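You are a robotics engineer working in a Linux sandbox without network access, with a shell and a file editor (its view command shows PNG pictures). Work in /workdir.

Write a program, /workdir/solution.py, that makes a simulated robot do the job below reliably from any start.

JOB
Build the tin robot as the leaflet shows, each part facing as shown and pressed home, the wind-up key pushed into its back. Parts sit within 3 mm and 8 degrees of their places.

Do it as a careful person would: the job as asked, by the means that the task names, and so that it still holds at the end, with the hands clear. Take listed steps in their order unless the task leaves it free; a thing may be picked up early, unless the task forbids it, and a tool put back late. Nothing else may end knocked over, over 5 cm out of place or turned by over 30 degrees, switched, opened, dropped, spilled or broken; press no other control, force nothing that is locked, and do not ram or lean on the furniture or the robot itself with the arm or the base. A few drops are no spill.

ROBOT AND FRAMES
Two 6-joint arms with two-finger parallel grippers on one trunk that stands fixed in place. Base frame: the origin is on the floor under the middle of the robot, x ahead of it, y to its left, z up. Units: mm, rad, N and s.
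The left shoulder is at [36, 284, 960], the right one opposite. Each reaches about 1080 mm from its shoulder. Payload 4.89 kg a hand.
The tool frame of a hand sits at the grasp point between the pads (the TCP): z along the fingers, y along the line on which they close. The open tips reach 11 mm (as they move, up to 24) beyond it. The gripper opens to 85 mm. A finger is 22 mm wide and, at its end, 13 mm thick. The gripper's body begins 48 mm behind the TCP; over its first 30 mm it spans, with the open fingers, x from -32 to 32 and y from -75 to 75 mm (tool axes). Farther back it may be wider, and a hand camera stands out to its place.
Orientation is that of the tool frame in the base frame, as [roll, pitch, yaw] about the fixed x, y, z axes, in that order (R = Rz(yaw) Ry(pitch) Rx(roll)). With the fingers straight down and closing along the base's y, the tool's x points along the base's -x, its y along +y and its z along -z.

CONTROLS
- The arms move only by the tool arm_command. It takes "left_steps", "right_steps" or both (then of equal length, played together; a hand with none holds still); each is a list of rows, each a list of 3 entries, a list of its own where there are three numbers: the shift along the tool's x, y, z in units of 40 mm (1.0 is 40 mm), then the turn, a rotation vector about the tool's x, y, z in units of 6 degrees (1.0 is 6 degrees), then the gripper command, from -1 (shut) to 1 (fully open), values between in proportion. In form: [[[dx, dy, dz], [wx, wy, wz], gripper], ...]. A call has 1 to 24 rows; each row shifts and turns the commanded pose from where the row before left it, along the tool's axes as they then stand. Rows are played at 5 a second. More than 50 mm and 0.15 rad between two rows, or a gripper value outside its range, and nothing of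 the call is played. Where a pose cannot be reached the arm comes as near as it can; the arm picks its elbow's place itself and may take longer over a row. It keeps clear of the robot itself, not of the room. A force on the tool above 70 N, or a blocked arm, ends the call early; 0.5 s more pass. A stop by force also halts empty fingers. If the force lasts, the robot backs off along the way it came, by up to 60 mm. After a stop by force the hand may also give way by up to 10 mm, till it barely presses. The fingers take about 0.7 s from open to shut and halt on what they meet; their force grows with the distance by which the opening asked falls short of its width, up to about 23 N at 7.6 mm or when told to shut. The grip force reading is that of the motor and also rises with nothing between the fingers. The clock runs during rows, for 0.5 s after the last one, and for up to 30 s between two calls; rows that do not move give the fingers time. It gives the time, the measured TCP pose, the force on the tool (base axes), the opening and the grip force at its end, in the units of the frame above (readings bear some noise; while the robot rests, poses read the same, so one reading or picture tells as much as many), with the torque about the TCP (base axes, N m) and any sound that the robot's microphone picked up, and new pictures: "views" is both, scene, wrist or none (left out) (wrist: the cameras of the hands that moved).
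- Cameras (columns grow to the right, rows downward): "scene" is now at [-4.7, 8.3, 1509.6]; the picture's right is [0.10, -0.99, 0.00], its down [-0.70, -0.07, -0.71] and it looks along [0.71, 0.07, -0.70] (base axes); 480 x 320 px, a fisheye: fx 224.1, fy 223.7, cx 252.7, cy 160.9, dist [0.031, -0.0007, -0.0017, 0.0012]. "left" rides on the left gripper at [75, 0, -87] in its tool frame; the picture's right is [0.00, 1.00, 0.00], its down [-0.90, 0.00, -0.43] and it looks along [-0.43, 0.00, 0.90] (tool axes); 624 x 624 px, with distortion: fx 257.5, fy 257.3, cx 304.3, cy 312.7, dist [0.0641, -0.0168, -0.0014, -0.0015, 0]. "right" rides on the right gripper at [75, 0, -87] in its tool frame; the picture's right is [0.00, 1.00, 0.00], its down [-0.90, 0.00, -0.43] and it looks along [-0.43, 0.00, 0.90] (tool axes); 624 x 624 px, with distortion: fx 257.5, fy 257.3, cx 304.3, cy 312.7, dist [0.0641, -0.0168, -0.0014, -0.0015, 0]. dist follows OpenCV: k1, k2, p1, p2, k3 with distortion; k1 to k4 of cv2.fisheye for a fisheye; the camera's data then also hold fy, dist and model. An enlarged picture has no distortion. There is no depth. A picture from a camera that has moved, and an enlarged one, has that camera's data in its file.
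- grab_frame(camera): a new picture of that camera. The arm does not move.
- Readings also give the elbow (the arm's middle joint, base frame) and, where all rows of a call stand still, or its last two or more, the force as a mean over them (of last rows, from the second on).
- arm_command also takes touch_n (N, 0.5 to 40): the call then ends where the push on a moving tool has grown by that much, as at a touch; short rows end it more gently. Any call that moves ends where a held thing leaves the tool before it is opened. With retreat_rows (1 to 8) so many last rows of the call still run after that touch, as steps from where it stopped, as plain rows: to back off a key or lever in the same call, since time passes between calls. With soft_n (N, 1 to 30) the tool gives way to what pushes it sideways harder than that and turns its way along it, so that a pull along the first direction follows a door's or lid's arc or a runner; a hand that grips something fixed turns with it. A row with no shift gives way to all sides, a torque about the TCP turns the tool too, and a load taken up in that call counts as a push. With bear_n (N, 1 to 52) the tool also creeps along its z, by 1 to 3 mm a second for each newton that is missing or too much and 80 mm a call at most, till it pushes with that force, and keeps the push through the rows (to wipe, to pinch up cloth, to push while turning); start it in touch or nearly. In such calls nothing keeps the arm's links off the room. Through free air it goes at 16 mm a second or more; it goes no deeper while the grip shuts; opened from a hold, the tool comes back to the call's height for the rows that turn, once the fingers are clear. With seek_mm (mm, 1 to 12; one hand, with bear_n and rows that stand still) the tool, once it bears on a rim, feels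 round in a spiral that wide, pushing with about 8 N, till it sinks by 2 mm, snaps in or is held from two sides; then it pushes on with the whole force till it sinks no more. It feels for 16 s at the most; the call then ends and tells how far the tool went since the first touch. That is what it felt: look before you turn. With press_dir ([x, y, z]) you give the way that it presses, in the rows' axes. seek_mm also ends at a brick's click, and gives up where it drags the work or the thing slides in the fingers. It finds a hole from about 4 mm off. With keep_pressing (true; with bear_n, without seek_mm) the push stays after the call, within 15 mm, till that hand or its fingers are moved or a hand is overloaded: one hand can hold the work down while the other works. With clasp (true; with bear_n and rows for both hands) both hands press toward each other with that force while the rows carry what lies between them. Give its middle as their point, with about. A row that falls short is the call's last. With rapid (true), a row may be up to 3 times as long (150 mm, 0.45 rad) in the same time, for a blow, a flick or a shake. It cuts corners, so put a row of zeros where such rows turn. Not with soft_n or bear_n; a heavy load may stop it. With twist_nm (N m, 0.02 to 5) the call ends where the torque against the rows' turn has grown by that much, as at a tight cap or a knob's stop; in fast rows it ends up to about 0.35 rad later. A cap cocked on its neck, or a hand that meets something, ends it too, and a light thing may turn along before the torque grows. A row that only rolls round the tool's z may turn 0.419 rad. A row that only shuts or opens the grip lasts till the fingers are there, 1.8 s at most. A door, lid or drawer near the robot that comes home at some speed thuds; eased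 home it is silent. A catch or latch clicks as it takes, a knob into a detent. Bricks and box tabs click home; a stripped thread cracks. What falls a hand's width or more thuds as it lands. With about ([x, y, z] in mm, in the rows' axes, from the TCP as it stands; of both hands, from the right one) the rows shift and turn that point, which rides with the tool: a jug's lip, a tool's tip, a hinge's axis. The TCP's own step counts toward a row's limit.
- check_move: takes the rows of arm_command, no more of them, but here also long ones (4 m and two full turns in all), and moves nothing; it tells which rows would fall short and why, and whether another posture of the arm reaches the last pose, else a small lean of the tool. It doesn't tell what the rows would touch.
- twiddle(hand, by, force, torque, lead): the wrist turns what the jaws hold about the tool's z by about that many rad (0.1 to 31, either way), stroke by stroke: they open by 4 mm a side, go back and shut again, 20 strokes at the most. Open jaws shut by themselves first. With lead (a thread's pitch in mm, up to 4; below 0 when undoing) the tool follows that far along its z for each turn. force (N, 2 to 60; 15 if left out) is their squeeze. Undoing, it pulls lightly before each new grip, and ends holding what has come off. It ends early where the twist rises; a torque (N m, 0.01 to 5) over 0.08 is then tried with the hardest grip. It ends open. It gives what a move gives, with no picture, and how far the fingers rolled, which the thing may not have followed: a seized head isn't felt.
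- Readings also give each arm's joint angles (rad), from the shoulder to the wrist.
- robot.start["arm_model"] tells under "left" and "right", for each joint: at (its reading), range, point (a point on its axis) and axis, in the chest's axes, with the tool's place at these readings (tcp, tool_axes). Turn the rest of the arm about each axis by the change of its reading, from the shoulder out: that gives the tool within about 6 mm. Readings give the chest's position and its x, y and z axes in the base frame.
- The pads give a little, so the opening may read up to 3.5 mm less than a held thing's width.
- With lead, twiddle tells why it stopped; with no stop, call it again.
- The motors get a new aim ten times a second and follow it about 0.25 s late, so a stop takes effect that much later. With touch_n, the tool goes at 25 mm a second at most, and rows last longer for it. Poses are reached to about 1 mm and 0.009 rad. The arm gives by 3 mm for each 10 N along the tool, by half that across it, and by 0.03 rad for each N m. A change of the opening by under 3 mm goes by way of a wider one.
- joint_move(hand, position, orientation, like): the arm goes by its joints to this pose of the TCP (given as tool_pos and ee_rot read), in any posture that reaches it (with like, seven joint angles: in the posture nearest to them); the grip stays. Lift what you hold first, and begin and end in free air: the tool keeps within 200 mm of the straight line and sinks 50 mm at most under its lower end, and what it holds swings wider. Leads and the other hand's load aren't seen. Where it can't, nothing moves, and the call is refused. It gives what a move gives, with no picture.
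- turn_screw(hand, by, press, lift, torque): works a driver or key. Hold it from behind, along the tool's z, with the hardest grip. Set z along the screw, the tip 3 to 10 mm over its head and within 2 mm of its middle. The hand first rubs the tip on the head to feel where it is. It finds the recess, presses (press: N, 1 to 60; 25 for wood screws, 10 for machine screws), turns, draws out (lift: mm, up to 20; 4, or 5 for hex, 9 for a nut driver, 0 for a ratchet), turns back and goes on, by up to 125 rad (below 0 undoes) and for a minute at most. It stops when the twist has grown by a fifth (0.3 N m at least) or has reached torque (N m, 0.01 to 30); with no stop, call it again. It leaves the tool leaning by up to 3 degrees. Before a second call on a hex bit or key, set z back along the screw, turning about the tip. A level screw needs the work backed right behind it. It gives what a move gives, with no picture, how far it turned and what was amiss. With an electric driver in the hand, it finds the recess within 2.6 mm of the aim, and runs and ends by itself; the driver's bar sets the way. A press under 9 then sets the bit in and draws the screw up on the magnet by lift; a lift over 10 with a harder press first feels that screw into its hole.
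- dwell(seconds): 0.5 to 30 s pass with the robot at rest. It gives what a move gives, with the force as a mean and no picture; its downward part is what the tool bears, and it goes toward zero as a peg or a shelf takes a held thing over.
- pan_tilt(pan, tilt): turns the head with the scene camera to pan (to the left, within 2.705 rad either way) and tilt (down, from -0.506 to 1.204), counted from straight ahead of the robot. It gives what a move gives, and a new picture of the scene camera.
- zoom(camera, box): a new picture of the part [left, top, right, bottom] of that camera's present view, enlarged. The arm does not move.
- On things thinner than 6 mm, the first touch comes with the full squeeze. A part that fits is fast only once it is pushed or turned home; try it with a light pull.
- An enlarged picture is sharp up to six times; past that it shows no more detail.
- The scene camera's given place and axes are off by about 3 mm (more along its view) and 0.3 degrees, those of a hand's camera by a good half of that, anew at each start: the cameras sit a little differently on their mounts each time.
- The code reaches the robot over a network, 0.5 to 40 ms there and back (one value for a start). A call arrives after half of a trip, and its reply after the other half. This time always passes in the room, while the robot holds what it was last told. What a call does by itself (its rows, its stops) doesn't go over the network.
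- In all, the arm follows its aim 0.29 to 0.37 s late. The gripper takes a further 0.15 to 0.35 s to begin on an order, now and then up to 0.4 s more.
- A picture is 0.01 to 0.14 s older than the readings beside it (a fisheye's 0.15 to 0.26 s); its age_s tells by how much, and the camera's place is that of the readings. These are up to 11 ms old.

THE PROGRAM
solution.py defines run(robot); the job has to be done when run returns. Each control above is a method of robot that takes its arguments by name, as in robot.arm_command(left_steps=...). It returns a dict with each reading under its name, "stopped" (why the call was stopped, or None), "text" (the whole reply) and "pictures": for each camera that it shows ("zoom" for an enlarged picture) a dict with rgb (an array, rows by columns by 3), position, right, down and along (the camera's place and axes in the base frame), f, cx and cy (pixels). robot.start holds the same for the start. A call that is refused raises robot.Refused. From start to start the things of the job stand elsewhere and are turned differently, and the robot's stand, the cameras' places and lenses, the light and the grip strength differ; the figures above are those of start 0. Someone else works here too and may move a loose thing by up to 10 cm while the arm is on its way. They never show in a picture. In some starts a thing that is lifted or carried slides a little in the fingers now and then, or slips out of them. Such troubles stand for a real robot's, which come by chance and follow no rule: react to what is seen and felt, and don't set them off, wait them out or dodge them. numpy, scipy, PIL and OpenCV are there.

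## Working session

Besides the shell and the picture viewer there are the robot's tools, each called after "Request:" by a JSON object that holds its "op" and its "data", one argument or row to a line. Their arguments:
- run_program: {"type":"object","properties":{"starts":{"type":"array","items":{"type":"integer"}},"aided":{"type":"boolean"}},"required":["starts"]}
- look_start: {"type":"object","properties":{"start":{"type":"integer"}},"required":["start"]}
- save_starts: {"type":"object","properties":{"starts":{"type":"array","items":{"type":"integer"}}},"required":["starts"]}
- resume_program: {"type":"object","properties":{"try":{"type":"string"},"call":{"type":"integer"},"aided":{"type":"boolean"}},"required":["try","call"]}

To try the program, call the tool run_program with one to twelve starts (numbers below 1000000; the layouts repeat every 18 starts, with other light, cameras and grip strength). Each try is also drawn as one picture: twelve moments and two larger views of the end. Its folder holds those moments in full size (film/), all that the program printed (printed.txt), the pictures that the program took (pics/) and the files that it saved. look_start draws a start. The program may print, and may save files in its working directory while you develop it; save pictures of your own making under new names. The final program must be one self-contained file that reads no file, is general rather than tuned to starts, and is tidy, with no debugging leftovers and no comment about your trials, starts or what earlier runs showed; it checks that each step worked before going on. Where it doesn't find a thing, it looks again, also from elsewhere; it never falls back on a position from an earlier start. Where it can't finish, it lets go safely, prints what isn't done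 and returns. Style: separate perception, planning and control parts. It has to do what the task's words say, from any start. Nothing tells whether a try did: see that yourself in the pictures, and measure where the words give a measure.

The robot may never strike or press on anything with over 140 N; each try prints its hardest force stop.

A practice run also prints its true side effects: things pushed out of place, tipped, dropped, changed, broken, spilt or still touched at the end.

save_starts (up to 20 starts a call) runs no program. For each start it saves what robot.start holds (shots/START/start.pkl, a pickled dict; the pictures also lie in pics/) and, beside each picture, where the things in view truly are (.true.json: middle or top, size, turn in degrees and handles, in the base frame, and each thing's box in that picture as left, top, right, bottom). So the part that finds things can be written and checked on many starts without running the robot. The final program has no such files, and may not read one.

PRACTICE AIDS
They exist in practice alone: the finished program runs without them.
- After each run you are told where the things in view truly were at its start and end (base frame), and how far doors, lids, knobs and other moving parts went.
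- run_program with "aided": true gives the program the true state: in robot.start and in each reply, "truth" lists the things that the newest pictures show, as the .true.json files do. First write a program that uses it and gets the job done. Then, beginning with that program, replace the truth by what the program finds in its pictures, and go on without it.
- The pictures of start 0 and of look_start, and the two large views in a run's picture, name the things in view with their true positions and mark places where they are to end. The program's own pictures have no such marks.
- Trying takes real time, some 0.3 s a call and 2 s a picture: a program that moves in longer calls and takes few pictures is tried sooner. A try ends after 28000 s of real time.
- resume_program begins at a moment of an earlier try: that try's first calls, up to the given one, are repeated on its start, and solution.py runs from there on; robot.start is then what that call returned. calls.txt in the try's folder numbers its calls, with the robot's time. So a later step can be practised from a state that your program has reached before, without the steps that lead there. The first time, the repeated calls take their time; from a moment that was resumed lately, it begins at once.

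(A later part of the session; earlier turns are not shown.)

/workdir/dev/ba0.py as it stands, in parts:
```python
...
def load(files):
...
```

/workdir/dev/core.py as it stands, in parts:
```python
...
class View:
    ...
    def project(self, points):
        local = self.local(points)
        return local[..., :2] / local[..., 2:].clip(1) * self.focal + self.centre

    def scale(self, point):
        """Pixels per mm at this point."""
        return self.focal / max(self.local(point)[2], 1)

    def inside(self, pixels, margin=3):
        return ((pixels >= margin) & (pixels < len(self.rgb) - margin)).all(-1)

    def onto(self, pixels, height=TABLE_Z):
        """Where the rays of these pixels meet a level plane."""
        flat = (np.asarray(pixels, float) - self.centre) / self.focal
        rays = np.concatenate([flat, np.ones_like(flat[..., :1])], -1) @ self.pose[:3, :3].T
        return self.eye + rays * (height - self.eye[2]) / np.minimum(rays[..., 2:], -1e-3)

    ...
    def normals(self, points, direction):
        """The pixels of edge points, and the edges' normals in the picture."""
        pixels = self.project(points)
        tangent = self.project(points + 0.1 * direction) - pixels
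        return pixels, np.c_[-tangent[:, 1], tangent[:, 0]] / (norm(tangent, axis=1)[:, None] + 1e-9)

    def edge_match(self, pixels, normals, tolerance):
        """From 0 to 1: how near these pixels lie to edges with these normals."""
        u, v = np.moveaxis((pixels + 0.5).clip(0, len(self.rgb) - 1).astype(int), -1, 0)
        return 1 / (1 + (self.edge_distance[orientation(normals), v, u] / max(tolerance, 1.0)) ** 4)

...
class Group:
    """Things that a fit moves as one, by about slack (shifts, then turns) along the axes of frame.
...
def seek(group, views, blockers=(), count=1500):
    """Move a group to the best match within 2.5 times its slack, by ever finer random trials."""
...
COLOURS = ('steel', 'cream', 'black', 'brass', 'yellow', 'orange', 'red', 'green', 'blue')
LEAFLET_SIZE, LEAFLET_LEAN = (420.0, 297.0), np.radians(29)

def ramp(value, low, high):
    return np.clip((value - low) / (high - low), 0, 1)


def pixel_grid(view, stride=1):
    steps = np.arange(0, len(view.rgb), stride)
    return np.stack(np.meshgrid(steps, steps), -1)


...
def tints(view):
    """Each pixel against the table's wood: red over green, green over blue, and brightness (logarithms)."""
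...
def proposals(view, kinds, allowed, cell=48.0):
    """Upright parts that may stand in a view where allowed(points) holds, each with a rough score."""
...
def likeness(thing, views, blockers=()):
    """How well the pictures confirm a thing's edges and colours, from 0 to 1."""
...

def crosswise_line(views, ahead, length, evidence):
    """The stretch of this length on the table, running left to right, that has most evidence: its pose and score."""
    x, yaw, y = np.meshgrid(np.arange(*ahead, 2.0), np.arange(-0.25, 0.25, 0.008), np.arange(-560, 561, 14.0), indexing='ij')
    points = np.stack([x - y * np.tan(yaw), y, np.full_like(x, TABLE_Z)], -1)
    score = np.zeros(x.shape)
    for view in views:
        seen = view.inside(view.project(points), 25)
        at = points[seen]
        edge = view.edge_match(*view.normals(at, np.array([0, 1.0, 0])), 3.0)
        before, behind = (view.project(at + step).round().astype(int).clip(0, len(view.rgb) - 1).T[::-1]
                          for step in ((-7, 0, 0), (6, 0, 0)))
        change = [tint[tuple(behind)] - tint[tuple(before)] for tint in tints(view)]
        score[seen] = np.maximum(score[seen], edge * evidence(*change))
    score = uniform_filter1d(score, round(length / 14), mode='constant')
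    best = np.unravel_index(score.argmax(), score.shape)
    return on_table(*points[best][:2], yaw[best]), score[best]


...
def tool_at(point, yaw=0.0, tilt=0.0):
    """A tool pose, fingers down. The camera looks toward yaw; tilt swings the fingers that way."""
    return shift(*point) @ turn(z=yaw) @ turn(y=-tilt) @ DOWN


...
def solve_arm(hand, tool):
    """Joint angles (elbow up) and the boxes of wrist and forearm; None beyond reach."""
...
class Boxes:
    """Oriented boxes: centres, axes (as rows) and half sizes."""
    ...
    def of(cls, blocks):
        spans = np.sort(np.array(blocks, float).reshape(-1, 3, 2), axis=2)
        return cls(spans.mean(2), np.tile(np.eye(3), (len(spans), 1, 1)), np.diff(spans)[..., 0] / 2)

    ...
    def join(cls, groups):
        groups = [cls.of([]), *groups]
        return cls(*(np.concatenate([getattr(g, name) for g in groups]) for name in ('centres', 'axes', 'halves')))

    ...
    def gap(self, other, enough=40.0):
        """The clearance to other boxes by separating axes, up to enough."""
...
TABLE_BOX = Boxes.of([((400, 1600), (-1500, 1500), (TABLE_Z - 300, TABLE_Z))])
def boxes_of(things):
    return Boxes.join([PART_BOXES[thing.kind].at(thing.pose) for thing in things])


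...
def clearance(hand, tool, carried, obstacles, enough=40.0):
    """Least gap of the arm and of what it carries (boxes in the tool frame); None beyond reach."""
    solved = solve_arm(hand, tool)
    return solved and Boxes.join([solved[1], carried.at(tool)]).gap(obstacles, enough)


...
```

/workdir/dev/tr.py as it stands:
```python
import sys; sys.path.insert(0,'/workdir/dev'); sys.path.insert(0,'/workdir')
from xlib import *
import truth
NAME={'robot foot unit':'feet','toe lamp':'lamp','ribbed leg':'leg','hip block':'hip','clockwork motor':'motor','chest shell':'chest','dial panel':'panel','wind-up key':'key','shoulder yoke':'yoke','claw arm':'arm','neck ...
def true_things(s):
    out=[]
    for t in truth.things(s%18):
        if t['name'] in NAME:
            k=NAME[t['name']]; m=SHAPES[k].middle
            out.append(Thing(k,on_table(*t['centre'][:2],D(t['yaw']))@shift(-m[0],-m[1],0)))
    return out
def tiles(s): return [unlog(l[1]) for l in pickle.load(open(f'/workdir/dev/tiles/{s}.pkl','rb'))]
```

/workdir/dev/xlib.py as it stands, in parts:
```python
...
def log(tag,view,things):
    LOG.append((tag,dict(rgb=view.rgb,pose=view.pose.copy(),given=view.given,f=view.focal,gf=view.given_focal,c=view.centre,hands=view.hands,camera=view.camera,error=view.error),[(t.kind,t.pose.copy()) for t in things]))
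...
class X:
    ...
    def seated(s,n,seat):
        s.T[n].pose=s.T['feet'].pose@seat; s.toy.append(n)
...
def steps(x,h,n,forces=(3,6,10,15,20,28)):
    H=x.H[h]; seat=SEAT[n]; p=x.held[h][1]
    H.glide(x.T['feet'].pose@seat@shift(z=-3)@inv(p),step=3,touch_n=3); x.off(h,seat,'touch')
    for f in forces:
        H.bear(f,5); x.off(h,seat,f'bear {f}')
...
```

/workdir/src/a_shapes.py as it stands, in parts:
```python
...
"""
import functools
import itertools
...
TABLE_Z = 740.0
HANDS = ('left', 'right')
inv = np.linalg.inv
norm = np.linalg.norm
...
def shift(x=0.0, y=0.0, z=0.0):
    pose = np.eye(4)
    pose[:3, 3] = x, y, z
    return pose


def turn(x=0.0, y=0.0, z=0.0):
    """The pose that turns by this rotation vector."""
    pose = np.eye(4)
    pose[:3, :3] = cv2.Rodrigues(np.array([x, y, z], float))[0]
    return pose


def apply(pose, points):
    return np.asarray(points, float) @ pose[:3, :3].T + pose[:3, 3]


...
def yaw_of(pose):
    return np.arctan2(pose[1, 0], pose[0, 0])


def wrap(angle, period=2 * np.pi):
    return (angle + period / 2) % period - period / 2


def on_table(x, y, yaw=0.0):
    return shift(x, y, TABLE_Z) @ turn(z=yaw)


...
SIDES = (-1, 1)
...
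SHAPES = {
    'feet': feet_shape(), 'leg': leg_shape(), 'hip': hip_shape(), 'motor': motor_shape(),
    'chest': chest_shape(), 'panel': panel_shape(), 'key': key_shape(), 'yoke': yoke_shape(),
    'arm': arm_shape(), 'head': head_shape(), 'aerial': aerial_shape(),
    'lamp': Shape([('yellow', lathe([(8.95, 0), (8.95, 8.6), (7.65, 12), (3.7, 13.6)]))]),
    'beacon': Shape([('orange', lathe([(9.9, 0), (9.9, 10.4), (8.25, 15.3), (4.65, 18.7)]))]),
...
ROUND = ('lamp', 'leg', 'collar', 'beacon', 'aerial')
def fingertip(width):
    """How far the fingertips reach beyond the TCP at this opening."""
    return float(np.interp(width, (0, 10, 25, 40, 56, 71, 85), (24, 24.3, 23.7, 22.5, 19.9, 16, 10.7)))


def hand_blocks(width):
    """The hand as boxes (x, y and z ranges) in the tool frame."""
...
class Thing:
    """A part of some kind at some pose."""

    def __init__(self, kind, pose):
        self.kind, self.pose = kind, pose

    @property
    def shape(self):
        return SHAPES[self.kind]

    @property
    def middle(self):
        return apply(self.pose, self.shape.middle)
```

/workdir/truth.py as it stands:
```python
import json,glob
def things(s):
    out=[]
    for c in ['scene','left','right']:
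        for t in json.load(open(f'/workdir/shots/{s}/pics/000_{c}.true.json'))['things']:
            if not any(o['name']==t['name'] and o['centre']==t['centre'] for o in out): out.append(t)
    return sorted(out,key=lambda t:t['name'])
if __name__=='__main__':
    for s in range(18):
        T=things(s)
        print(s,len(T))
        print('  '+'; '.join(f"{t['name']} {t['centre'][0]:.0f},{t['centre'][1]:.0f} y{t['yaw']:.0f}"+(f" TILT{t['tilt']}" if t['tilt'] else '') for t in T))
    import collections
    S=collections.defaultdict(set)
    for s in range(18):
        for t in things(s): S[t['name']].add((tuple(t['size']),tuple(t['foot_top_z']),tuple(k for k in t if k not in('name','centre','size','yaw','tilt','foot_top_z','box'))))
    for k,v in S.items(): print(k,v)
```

View /tmp/ov2.png

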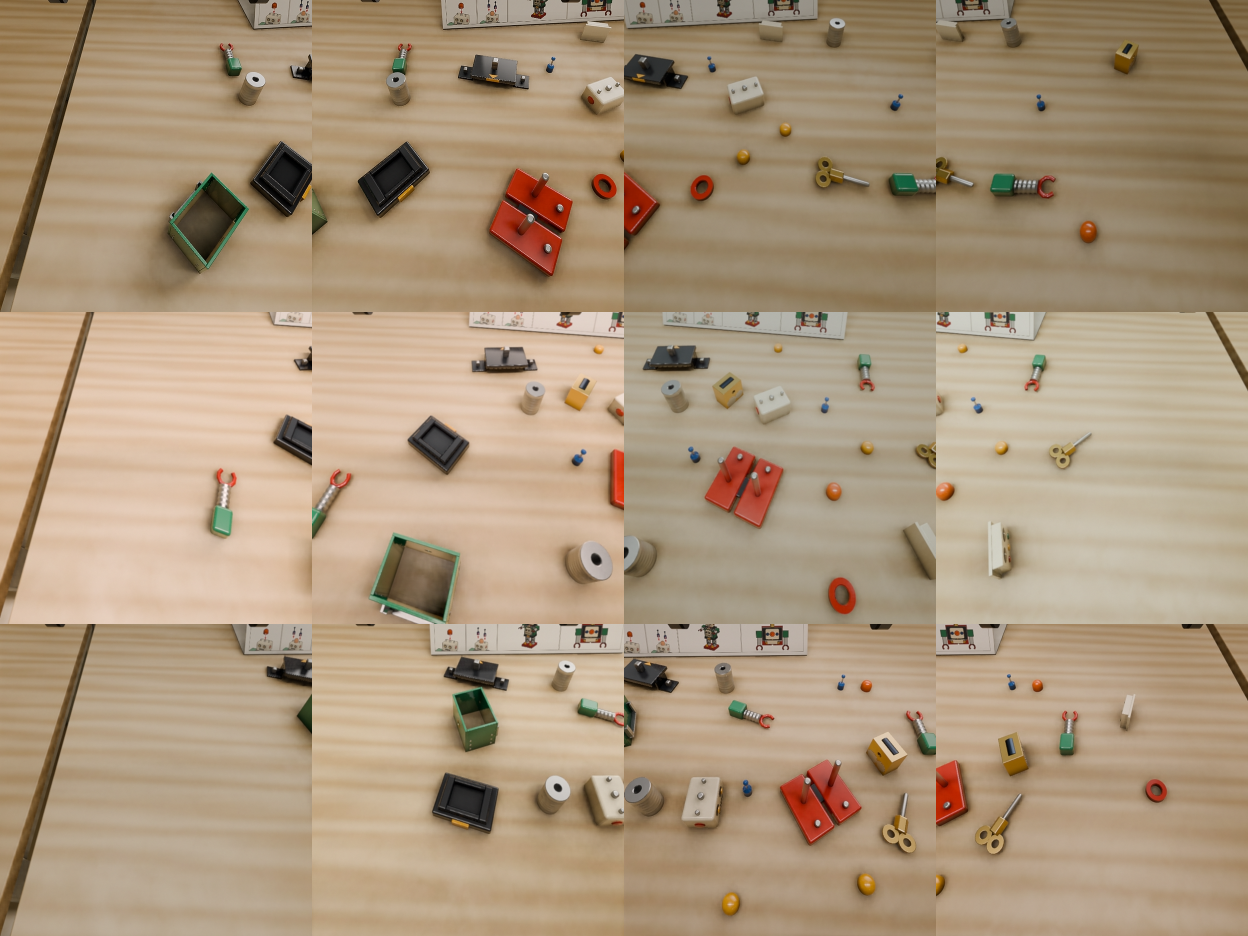

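```bash
cd /workdir; python3 - <<'E'
p='/workdir/src/c_find.py'; s=open(p).read()
s=s[:s.index('def crosswise_line')]
s+='''def crosswise_line(views, ahead, skew, length, evidence):
    """The stretch of this length on the table, running left to right, that has most evidence: its pose and score."""
    x, yaw, y = np.meshgrid(np.arange(*ahead, 3.0), np.arange(-skew, skew, 0.012), np.arange(-546, 547, 21.0), indexing='ij')
    points = np.stack([x - y * np.tan(yaw), y, np.full_like(x, TABLE_Z)], -1)
    score = np.zeros(x.shape)
    for view in views:
        seen = view.inside(view.project(points), 15)
        at = points[seen]
        edge = view.edge_match(*view.normals(at, np.array([0, 1.0, 0])), 4.0)
        before, behind = (view.project(at + step).round().astype(int).clip(0, len(view.rgb) - 1).T[::-1]
                          for step in ((-7, 0, 0), (6, 0, 0)))
        change = [tint[tuple(behind)] - tint[tuple(before)] for tint in tints(view)]
        score[seen] = np.maximum(score[seen], edge * evidence(*change))
    score = uniform_filter1d(score, round(length / 21), mode='constant')
    best = np.unravel_index(score.argmax(), score.shape)
    return on_table(*points[best][:2], yaw[best]), score[best]


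class Room:
    """The table's front edge and the leaflet that leans at its back, as wide views show them."""

    def __init__(self, views):
        edge, score = crosswise_line(views, (520, 720), 0.024, 900, lambda warm, gold, light: ramp(light, -0.1, 0.3))
        self.front = edge[0, 3] if score > 0.4 else min(view.onto(pixel_grid(view, 60))[..., 0].min() for view in views)
        self.leaflet, score = crosswise_line(views, (880, 1160), 0.24, LEAFLET_SIZE[0],
                                             lambda warm, gold, light: ramp(-gold, 0.02, 0.12))
        self.leaflet_seen = score > 0.5
        half, height = LEAFLET_SIZE[0] / 2 + 20, LEAFLET_SIZE[1]
        board = Boxes.of([((-3, 120), (-half, half), (-60, height + 5))]).at(self.leaflet @ turn(y=LEAFLET_LEAN))
        self.boxes = Boxes.join([board, Boxes.of([((20, 220), (-half, half), (0, 30))]).at(self.leaflet)])

    def holds(self, points, margin=0.0):
        """Which points lie over the open table, by this margin."""
        local = apply(inv(self.leaflet), points)
        covered = (local[..., 0] > -margin) & (np.abs(local[..., 1]) < LEAFLET_SIZE[0] / 2 + 10 + margin)
        return ~covered & (points[..., 0] > self.front + margin) & (points[..., 0] < 1200) & (np.abs(points[..., 1]) < 560 - margin)


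def polish(thing, views, blockers):
    """Fit a rough find, also turned half round, to each view alone; returns its likeness."""
    def tried(start):
        found = []
        for view in views:
            copy = Thing(thing.kind, start)
            seek(Group([copy], (2.5, 2.5, 0.01, 1e-4, 1e-4, 1e-4 if thing.kind in ROUND else 0.06)), [view], blockers, 240)
            found.append((likeness(copy, [view], blockers), view.scale(copy.middle), copy.pose))
        scores, scales, poses = zip(*found)
        return np.average(scores, weights=scales), poses[np.argmax(scores)]

    room = {view: min(view.project(apply(thing.pose, thing.shape.skin)).min(), len(view.rgb) -
                      view.project(apply(thing.pose, thing.shape.skin)).max()) for view in views}
    views = [view for view in views if room[view] >= min(0, max(room.values()))]
    views = sorted(views, key=lambda view: -view.scale(thing.middle))[:3]
    results = [tried(thing.pose)]
    if thing.kind in TWO_FACED and results[0][0] > 0.4:
        centre = shift(*TWO_FACED[thing.kind])
        results.append(tried(results[0][1] @ centre @ turn(z=np.pi) @ inv(centre)))
    score, thing.pose = max(results, key=lambda result: result[0])
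    return score


def find_parts(views, wanted, allowed, known=()):
    """Look for the wanted kinds (a list, with repeats) beside the known things; returns finds with their likeness."""
    def priority(score, thing):
        return -score - 0.03 * np.log(thing.shape.radius / 10)

    wanted, found, polished = list(wanted), {}, []
    rough = [p for view in views for p in proposals(view, sorted(set(wanted)), allowed)]
    queue = [(priority(score + 0.05, thing), k, None, thing) for k, (score, thing) in enumerate(rough)]
    heapq.heapify(queue)
    while queue and wanted:
        _, k, score, thing = heapq.heappop(queue)
        if thing.kind not in wanted or boxes_of([thing]).gap(boxes_of([*found, *known])) < -3:
            continue
        if score is not None:
            found[thing] = score
            wanted.remove(thing.kind)
        elif not any(kind == thing.kind and np.abs(apply(pose, thing.shape.skin) - apply(thing.pose, thing.shape.skin)).max() < 5
                     for kind, pose in polished):
            score = polish(thing, views, [*found, *known])
            polished.append((thing.kind, thing.pose))
            if score > 0.5:
                heapq.heappush(queue, (priority(score, thing), k, score, thing))
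    return found
'''
s=s.replace("LEAFLET_SIZE, LEAFLET_LEAN =","TWO_FACED = {kind: (0, 0, 0) for kind in ('feet', 'hip', 'chest', 'yoke', 'head')} | {'panel': (0, -6.8, 0)}\nLEAFLET_SIZE, LEAFLET_LEAN =")
open(p,'w').write(s)
E
sed -i 's/^import functools/&\nimport heapq/' src/a_shapes.py
cat src/[a-z]_*.py > dev/core.py
cat > /tmp/t4.py <<'E'
import sys; sys.path.insert(0,"/workdir/dev")
from tr import *
KINDS=['feet','lamp','lamp','leg','leg','hip','motor','chest','panel','key','yoke','arm','arm','collar','head','beacon','aerial','aerial']
for s in eval(sys.argv[1]):
    T=true_things(s); V=tiles(s); t0=time.process_time()
    R=Room(V); t1=time.process_time()
    F=find_parts(V,KINDS,R.holds)
    out=[]
    for f,sc in F.items():
        ts=[t for t in T if t.kind==f.kind]; d=min([norm(t.middle-f.middle) for t in ts]+[999])
        if d>8:
            near=min(T,key=lambda t:norm(t.middle-f.middle))
            if len(ts)==KINDS.count(f.kind) or norm((near.middle-f.middle)[:2])<25: out.append(f'BAD {f.kind} {sc:.2f} {f.middle[:2].round()} near {near.kind} {norm(near.middle-f.middle):.0f}')
            else: out.append(f'?{f.kind} {sc:.2f}')
        elif f.kind not in ROUND:
            t=min(ts,key=lambda t:norm(t.middle-f.middle)); a=np.degrees(wrap(yaw_of(f.pose)-yaw_of(t.pose),np.pi if f.kind=='motor' else 2*np.pi))
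            if abs(a)>6: out.append(f'YAW {f.kind} {a:.0f} {sc:.2f}')
    miss=list(KINDS); [miss.remove(f.kind) for f in F]
    w=sorted(F,key=F.get)[:2]
    print(s,f'{t1-t0:.1f} {time.process_time()-t1:.1f}s front {R.front:.0f} miss',miss,'weak',[(f.kind,round(float(F[f]),2)) for f in w],out,flush=True)
    pickle.dump(([(f.kind,f.pose,sc) for f,sc in F.items()],R.front,R.leaflet),open(f'/workdir/dev/tiles/found{s}.pkl','wb'))
E
(OMP_NUM_THREADS=1 python3 /tmp/t4.py "range(0,9)" > /tmp/a.txt 2>&1 & OMP_NUM_THREADS=1 python3 /tmp/t4.py "range(9,18)" > /tmp/b.txt 2>&1; wait); cat /tmp/a.txt /tmp/b.txt
```

```text
0 2.2 25.0s front 634 miss [] weak [('motor', 0.64), ('chest', 0.67)] ['?aerial 0.81', '?aerial 0.75']
1 2.2 21.7s front 542 miss [] weak [('leg', 0.55), ('leg', 0.61)] ['?aerial 0.79', '?aerial 0.78']
2 2.5 21.8s front 634 miss [] weak [('leg', 0.63), ('leg', 0.66)] ['?aerial 0.77', '?aerial 0.75']
3 2.4 22.7s front 634 miss [] weak [('collar', 0.6), ('yoke', 0.63)] ['?beacon 0.78', '?aerial 0.76']
4 2.4 21.7s front 583 miss [] weak [('yoke', 0.69), ('key', 0.69)] ['?aerial 0.84', '?aerial 0.82']
5 2.5 24.4s front 586 miss [] weak [('leg', 0.61), ('chest', 0.62)] ['?aerial 0.74', '?aerial 0.72']
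6 2.4 20.7s front 586 miss [] weak [('chest', 0.57), ('leg', 0.61)] ['?aerial 0.78', '?aerial 0.74']
7 2.3 18.1s front 543 miss [] weak [('leg', 0.65), ('panel', 0.67)] ['?aerial 0.72', '?aerial 0.70']
8 2.5 23.9s front 583 miss [] weak [('chest', 0.62), ('leg', 0.66)] ['?aerial 0.74', '?aerial 0.72']
9 2.5 24.4s front 583 miss [] weak [('chest', 0.59), ('yoke', 0.66)] ['?aerial 0.92', '?aerial 0.71', 'YAW chest -179 0.59']
10 1.9 20.0s front 586 miss [] weak [('leg', 0.66), ('motor', 0.68)] ['?aerial 0.78', '?aerial 0.75']
11 2.6 24.4s front 633 miss [] weak [('leg', 0.65), ('leg', 0.68)] ['YAW head 179 0.75', '?aerial 0.76', '?aerial 0.75']
12 2.5 20.7s front 586 miss [] weak [('leg', 0.69), ('yoke', 0.71)] ['?aerial 0.91', '?aerial 0.77']
13 2.5 25.1s front 586 miss [] weak [('feet', 0.63), ('yoke', 0.64)] ['?aerial 0.78', '?aerial 0.70']
14 2.4 25.7s front 585 miss [] weak [('leg', 0.62), ('leg', 0.64)] ['?aerial 0.77', '?aerial 0.77', 'YAW head -180 0.74']
15 2.5 19.2s front 543 miss [] weak [('leg', 0.68), ('leg', 0.7)] ['?aerial 0.78', '?aerial 0.76']
16 2.4 26.1s front 583 miss [] weak [('motor', 0.58), ('feet', 0.66)] ['?aerial 0.84', '?aerial 0.76']
17 2.3 21.4s front 583 miss [] weak [('collar', 0.53), ('feet', 0.69)] ['?aerial 0.79', '?aerial 0.77']
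```

```bash
cd /workdir
git init -q . 2>/dev/null; printf 'runs\nshots\nstart0\n*.pkl\n__pycache__\n*.png\n' > .gitignore
cat > src/e_grasp.py <<'E'


# A grip: closing axis, width there, height of the fingertips, and its place. The first of a kind is for fitting.
Grip = collections.namedtuple('Grip', 'axis width height x y', defaults=(0.0, 0.0))
GRIPS = {
    'feet': [Grip('x', 52, 60, 0, 6.2)],
    'lamp': [Grip('x', 17.9, 2)],
    'leg': [Grip('y', 30, 30)],
    'hip': [Grip('y', 57, 2.5, 0, -1.6), Grip('x', 63.4, 16.8)],
    'motor': [Grip('y', 27.8, 22), Grip('x', 39.8, 22)],
    'chest': [Grip('y', 50, 42), Grip('x', 70, 42)],
    'panel': [Grip('x', 40.2, 25.5, 0, -14.6), Grip('y', 13.6, 22, 0, -6.8)],
    'key': [Grip('x', 38.8, 1.5, 0, 25)],
    'yoke': [Grip('y', 10.4, 31.7), Grip('x', 10.4, 31.7)],
    'arm': [Grip('y', 27.8, 17), Grip('x', 21.8, 6)],
    'collar': [Grip('y', 28.1, 1.5)],
    'head': [Grip('y', 39.6, 14), Grip('x', 54.8, 10)],
    'beacon': [Grip('y', 19.8, 2)],
    'aerial': [Grip('y', 12, 2, 4, 0)],
}

# A step: the part's seat in the frame of the feet, how deep it goes in, from which side, and whether it snaps.
Step = collections.namedtuple('Step', 'kind seat depth snaps side', defaults=((0, 0, 1),))
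STEPS = [
    *(Step('lamp', shift(s * 22, -25, 15.9), 7, True) for s in SIDES),
    *(Step('leg', shift(s * 22, 6.2, 15.9), 66, False) for s in SIDES),
    Step('hip', shift(0, 6.2, 70), 12, True),
    Step('motor', shift(0, 6.2, 86.2), 8, False),
    Step('chest', shift(0, 6.2, 86), 8, True),
    Step('panel', shift(0, -19.7, 98.3), 23.2, False),
    Step('key', shift(0, 31.7, 109), 34.5, False, (0, 1, 0)),
    Step('yoke', shift(0, 6.2, 125.7), 22.3, True),
    *(Step('arm', shift(s * 52.4, 6.2, 130.7), 10, True) for s in SIDES),
    Step('collar', shift(0, 6.2, 155.7), 20.6, False),
    Step('head', shift(0, 6.2, 164.7), 11.6, True),
    Step('beacon', shift(0, 6.2, 200.7), 7, True),
    *(Step('aerial', shift(s * 18.6, 6.2, 200.7) @ turn(z=np.pi * (s < 0)), 7, True) for s in SIDES),
]
PARTS = ['feet'] + [step.kind for step in STEPS]
LIFT = shift(z=82)
OVER_PARTS = TABLE_BOX.at(shift(z=66))

# A grasp: pose is the part's pose, turned by its symmetry, and grip the tool's pose in that frame.
Grasp = collections.namedtuple('Grasp', 'hand pose grip width opening')


@functools.lru_cache(maxsize=None)
def hand_boxes(width):
    return Boxes.of(hand_blocks(width))


def tool_on(kind, grip, flip=0.0, tilt=0.0):
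    """The tool's pose in a part's frame. Tilted fingers keep their low corner near the part's axis."""
    tool = tool_at((0, 0, 0), flip + np.pi / 2 * (grip.axis == 'x'))
    corner = 11.0 if tilt >= 0 else -11.0
    slack = 0.15 * (SHAPES[kind].high[2] - grip.height)
    aside = np.sign(corner) * min(11.0, slack / max(np.tan(abs(tilt)), 1e-6))
    return shift(grip.x, grip.y, grip.height) @ tool @ shift(aside) @ turn(y=-tilt) @ shift(-corner, 0, -fingertip(grip.width))


def strain(hand, tool):
    """How awkward a pose is for the arm; None near the end of its reach or of the wrist's travel."""
    solved = solve_arm(hand, tool)
    if not solved or solved[0][2] < 0.36 or abs(solved[0][5]) > 2.85:
        return None
    return abs(solved[0][5]) + 0.5 / solved[0][2]


def access(hand, tool, opening, obstacles):
    """The clearance of an open hand that comes straight down to this pose; below zero where it cannot."""
    boxes = hand_boxes(opening)
    poses = [shift(z=s * LIFT[2, 3]) @ tool for s in (0, 0.5, 1)]
    if strain(hand, poses[0]) is None or strain(hand, poses[-1]) is None or \
            Boxes.of(hand_blocks(opening)[:4]).at(tool).gap(TABLE_BOX) < 12:
        return -1.0
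    return min(clearance(hand, pose, boxes, obstacles, 15.0) or -1.0 for pose in poses)


def grasps(thing, obstacles, fitting):
    """Ways to take an upright part, with their costs: for fitting only the upright first grip, else any."""
    spins = 12 if thing.kind in ROUND else 2 if thing.kind == 'motor' else 1
    grips, tilts = (GRIPS[thing.kind][:1], (0.0,)) if fitting else (GRIPS[thing.kind], (0.0, 0.25, -0.25, 0.5, -0.5, 0.7, -0.75))
    flips = (0.0,) if thing.kind in ROUND and not fitting else (0.0, np.pi)
    for tilt, grip, hand, spin, flip in itertools.product(tilts, grips, HANDS, range(spins), flips):
        pose, tool = thing.pose @ turn(z=2 * np.pi * spin / spins), tool_on(thing.kind, grip, flip, tilt)
        for play in (10, 6):
            opening = min(grip.width + 2 * play, 85)
            room = access(hand, pose @ tool, opening, obstacles)
            if room > 4:
                cost = strain(hand, pose @ tool) + 4 * abs(tilt) + 20 / room + (10 - play) / 2
                yield cost, Grasp(hand, pose, tool, grip.width, opening)
                break


def withdrawn(step, distance):
    """A part's pose in the frame of the feet, so far short of its seat."""
    return shift(*np.multiply(step.side, distance)) @ step.seat


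def toy_at(feet, count):
    """The toy on these feet after so many steps."""
    return [Thing('feet', feet)] + [Thing(step.kind, feet @ step.seat) for step in STEPS[:count]]


class World:
    """What the robot believes: the room, the loose parts, and the toy as far as it is built."""

    def __init__(self, room, loose):
        self.room, self.loose, self.toy, self.site = room, loose, [], None

    @property
    def things(self):
        return self.loose + self.toy

    def obstacles(self, but=None, toy=None):
        things = [thing for thing in self.loose if thing is not but] + (self.toy if toy is None else toy)
        return Boxes.join([boxes_of(things), self.room.boxes])

    def fitting_grasps(self, thing, step, toy=None):
        """Grasps, with their costs, by which a part can be taken from where it is and seated."""
        feet = self.toy[0].pose if self.toy else self.site
        for cost, grasp in grasps(thing, self.obstacles(thing.origin, toy), fitting=True):
            strains = [strain(grasp.hand, feet @ withdrawn(step, d) @ grasp.grip) for d in (0, step.depth + 16)]
            if None not in strains:
                yield cost + strains[0], grasp

    def ready(self, thing):
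        """Whether a part can be fitted from where it is once its turn has come."""
        count = max(k for k, step in enumerate(STEPS) if step.kind == thing.kind)
        toy = toy_at(self.toy[0].pose if self.toy else self.site, count)
        return any(self.fitting_grasps(thing, STEPS[count], toy))

    def choose_site(self):
        """The place for the toy, facing the robot, that has fewest parts in its way."""
        def cost(site):
            distances = np.array([norm((thing.middle - site[:3, 3])[:2]) - thing.shape.radius / 2
                                  for thing in self.loose if thing.kind != 'feet'])
            return ramp(-distances, -125, -75).sum() + abs(site[1, 3]) / 70 + max(self.room.front + 130 - site[0, 3], 0) / 30

        self.site = min((on_table(x, y, -np.pi / 2) for x in range(660, 731, 10) for y in range(-60, 61, 15)), key=cost)

    def in_the_way(self):
        """Loose parts that stand on the site, or so near it that the growing toy would shut them in."""
        yard = Boxes.of([((-68, 68), (-62, 58), (0, 60))]).at(self.site)
        return [thing for thing in self.loose if thing.kind != 'feet' and (
            boxes_of([thing]).gap(yard) < 0 or norm((thing.middle - self.site[:3, 3])[:2]) < 170 and not self.ready(thing))]

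    def free_places(self, thing):
        """Upright poses on open table, well within reach and off the site, the handiest first."""
        others = self.obstacles(thing)
        spots = np.array([(x, y, TABLE_Z) for x in range(620, 900, 25) for y in range(-475, 476, 25)], float)
        spots = spots[self.room.holds(spots, thing.shape.radius + 35) & (norm(spots - self.site[:3, 3], axis=1) > 175)]
        cost = norm(spots - thing.middle, axis=1) + 2 * np.abs(spots[:, 0] - self.room.front - 170)
        for spot in spots[np.argsort(cost)]:
            for spin in (0,) if thing.kind in ROUND else (0, 0.8, -0.8, 1.6, -1.6):
                pose = on_table(*spot[:2], yaw_of(thing.pose) + spin) @ shift(*-thing.shape.middle * (1, 1, 0))
                placed = Thing(thing.kind, pose, thing)
                if boxes_of([placed]).gap(others) > 34 and (thing.kind == 'feet' or self.ready(placed)):
                    yield pose

    def plan_move(self, thing, places):
        """A grasp and a pose among the places to which it can bring a part, or None."""
        obstacles = self.obstacles(thing)
        options = sorted(grasps(thing, obstacles, fitting=False), key=lambda option: option[0])[:16]
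        for place in itertools.islice(places if options else (), 40):
            for _, grasp in options:
                goal = place @ inv(thing.pose) @ grasp.pose
                if access(grasp.hand, goal @ grasp.grip, grasp.opening, obstacles) > 6:
                    return grasp, goal
        return None
E
python3 - <<'E'
p='/workdir/src/a_shapes.py'; s=open(p).read()
s=s.replace('''    """A part of some kind at some pose."""

    def __init__(self, kind, pose):
        self.kind, self.pose = kind, pose
''','''    """A part of some kind at some pose; a trial copy knows the thing that it stands for."""

    def __init__(self, kind, pose, origin=None):
        self.kind, self.pose, self.origin = kind, pose, origin or self
''').replace("import functools","import collections\nimport functools")
open(p,'w').write(s)
E
git mv -k src/e_control.py src/f_control.py 2>/dev/null; [ -f src/e_control.py ] && mv src/e_control.py src/f_control.py; cat src/[a-z]_*.py > dev/core.py
cat > /tmp/t6.py <<'E'
import sys; sys.path.insert(0,"/workdir/dev")
from tr import *
import core
print(tool_on('lamp',GRIPS['lamp'][0],0,0.5).round(2)); print(tool_on('lamp',GRIPS['lamp'][0],0,0).round(2))
for s in eval(sys.argv[1]):
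    F,front,L=pickle.load(open(f'/workdir/dev/tiles/found{s}.pkl','rb'))
    R=Room.__new__(Room); R.front=front; R.leaflet=L
    half, height = LEAFLET_SIZE[0] / 2 + 20, LEAFLET_SIZE[1]
    R.boxes=Boxes.join([Boxes.of([((-3, 120), (-half, half), (-60, height + 5))]).at(L @ turn(y=LEAFLET_LEAN)), Boxes.of([((20, 220), (-half, half), (0, 30))]).at(L)])
    W=World(R,[Thing(k,p) for k,p,_ in F]); t0=time.process_time()
    W.choose_site(); out=[]
    def move(t,places,tag):
        pl=W.plan_move(t,places)
        if pl is None: out.append('FAIL '+t.kind); return False
        g,goal=pl; out.append(f'{tag}{t.kind}:{g.hand[0]}{np.degrees(np.arccos(-g.grip[2,2])):.0f}/{norm(goal[:2,3]-t.pose[:2,3]):.0f}'); t.pose=goal; return True
    for t in W.in_the_way(): move(t,W.free_places(t),'*')
    feet=[t for t in W.loose if t.kind=='feet'][0]
    move(feet,iter([W.site]),''); feet.pose=W.site; W.loose.remove(feet); W.toy=[feet]
    for st in STEPS:
        c=[t for t in W.loose if t.kind==st.kind]
        o=[(cost,g,t) for t in c for cost,g in W.fitting_grasps(t,st)]
        if not o:
            move(c[0],W.free_places(c[0]),'')
            o=[(cost,g,t) for t in c for cost,g in W.fitting_grasps(t,st)]
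        t=min(o,key=lambda a:a[0])[2] if o else c[0]
        W.loose.remove(t); t.pose=feet.pose@st.seat; W.toy.append(t)
    print(s,W.site[:2,3],f'{time.process_time()-t0:.0f}s',len(out),' '.join(out),flush=True)
E
python3 /tmp/t6.py "range(18)"
```

```text
[[-0.   -1.    0.   -0.  ]
 [-0.88  0.    0.48 -5.03]
 [-0.48  0.   -0.88 28.32]
 [ 0.    0.    0.    1.  ]]
[[-0.   -1.    0.    0.  ]
 [-1.    0.    0.    0.  ]
 [ 0.    0.   -1.   25.98]
 [ 0.    0.    0.    1.  ]]
0 [730. -15.] 2s 6 *leg:l0/190 feet:l0/94 yoke:l14/132 collar:l14/124 beacon:l40/199 aerial:r14/138
1 [680.  60.] 2s 3 *collar:r0/244 feet:r0/58 panel:r14/218
2 [730.  60.] 2s 8 *hip:l0/284 *aerial:r0/286 feet:r0/336 lamp:l14/74 panel:r14/196 key:r0/30 yoke:r29/159 arm:l14/143
3 [730.   0.] 2s 7 *head:r0/143 *aerial:r0/136 *yoke:r0/406 feet:l0/110 leg:r14/71 arm:r14/211 beacon:l14/159
4 [730. -45.] 2s 4 *collar:r0/212 *key:r0/223 feet:l0/155 yoke:l14/182
5 [730.  45.] 4s 6 *motor:l0/121 *aerial:r0/253 *chest:r0/428 feet:l0/57 key:r0/153 beacon:r29/258
6 [660.  45.] 1s 3 *aerial:l0/133 feet:l0/68 aerial:r29/271
7 [670.   0.] 2s 4 *aerial:r0/157 feet:l0/94 lamp:r14/247 yoke:l14/205
8 [720.  45.] 3s 5 *collar:r0/271 *aerial:l0/307 *leg:r0/187 feet:l14/207 aerial:r14/153
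9 [720.  45.] 1s 6 *key:r0/278 feet:l0/310 lamp:l14/223 leg:l14/288 arm:r14/187 aerial:l29/244
10 [720. -45.] 1s 3 *chest:l0/290 feet:r0/137 leg:l29/268
11 [730.   0.] 1s 6 *arm:l0/280 feet:r0/43 leg:r40/259 hip:l14/153 chest:l14/145 head:r14/136
12 [710.   0.] 2s 8 *aerial:l0/202 *key:r0/82 *head:l0/232 feet:r0/18 leg:r14/52 chest:l14/210 yoke:l14/35 arm:r14/183
13 [730.  15.] 2s 7 *beacon:r0/166 *leg:l0/241 feet:l0/86 leg:l14/194 yoke:l14/158 arm:r14/207 head:r14/89
14 [710.   0.] 2s 4 *beacon:r0/150 *leg:r0/182 feet:l0/116 panel:r14/125
15 [690.   0.] 2s 6 *hip:l0/99 *aerial:r0/120 *head:l0/372 *leg:l0/150 feet:r0/193 leg:r14/242
16 [720.   0.] 1s 6 *arm:l14/209 feet:r0/125 hip:l14/154 panel:r14/207 yoke:l14/159 head:r14/168
17 [680.   0.] 2s 5 *key:l0/220 *hip:l0/222 feet:r0/237 chest:l14/97 arm:r29/285
```

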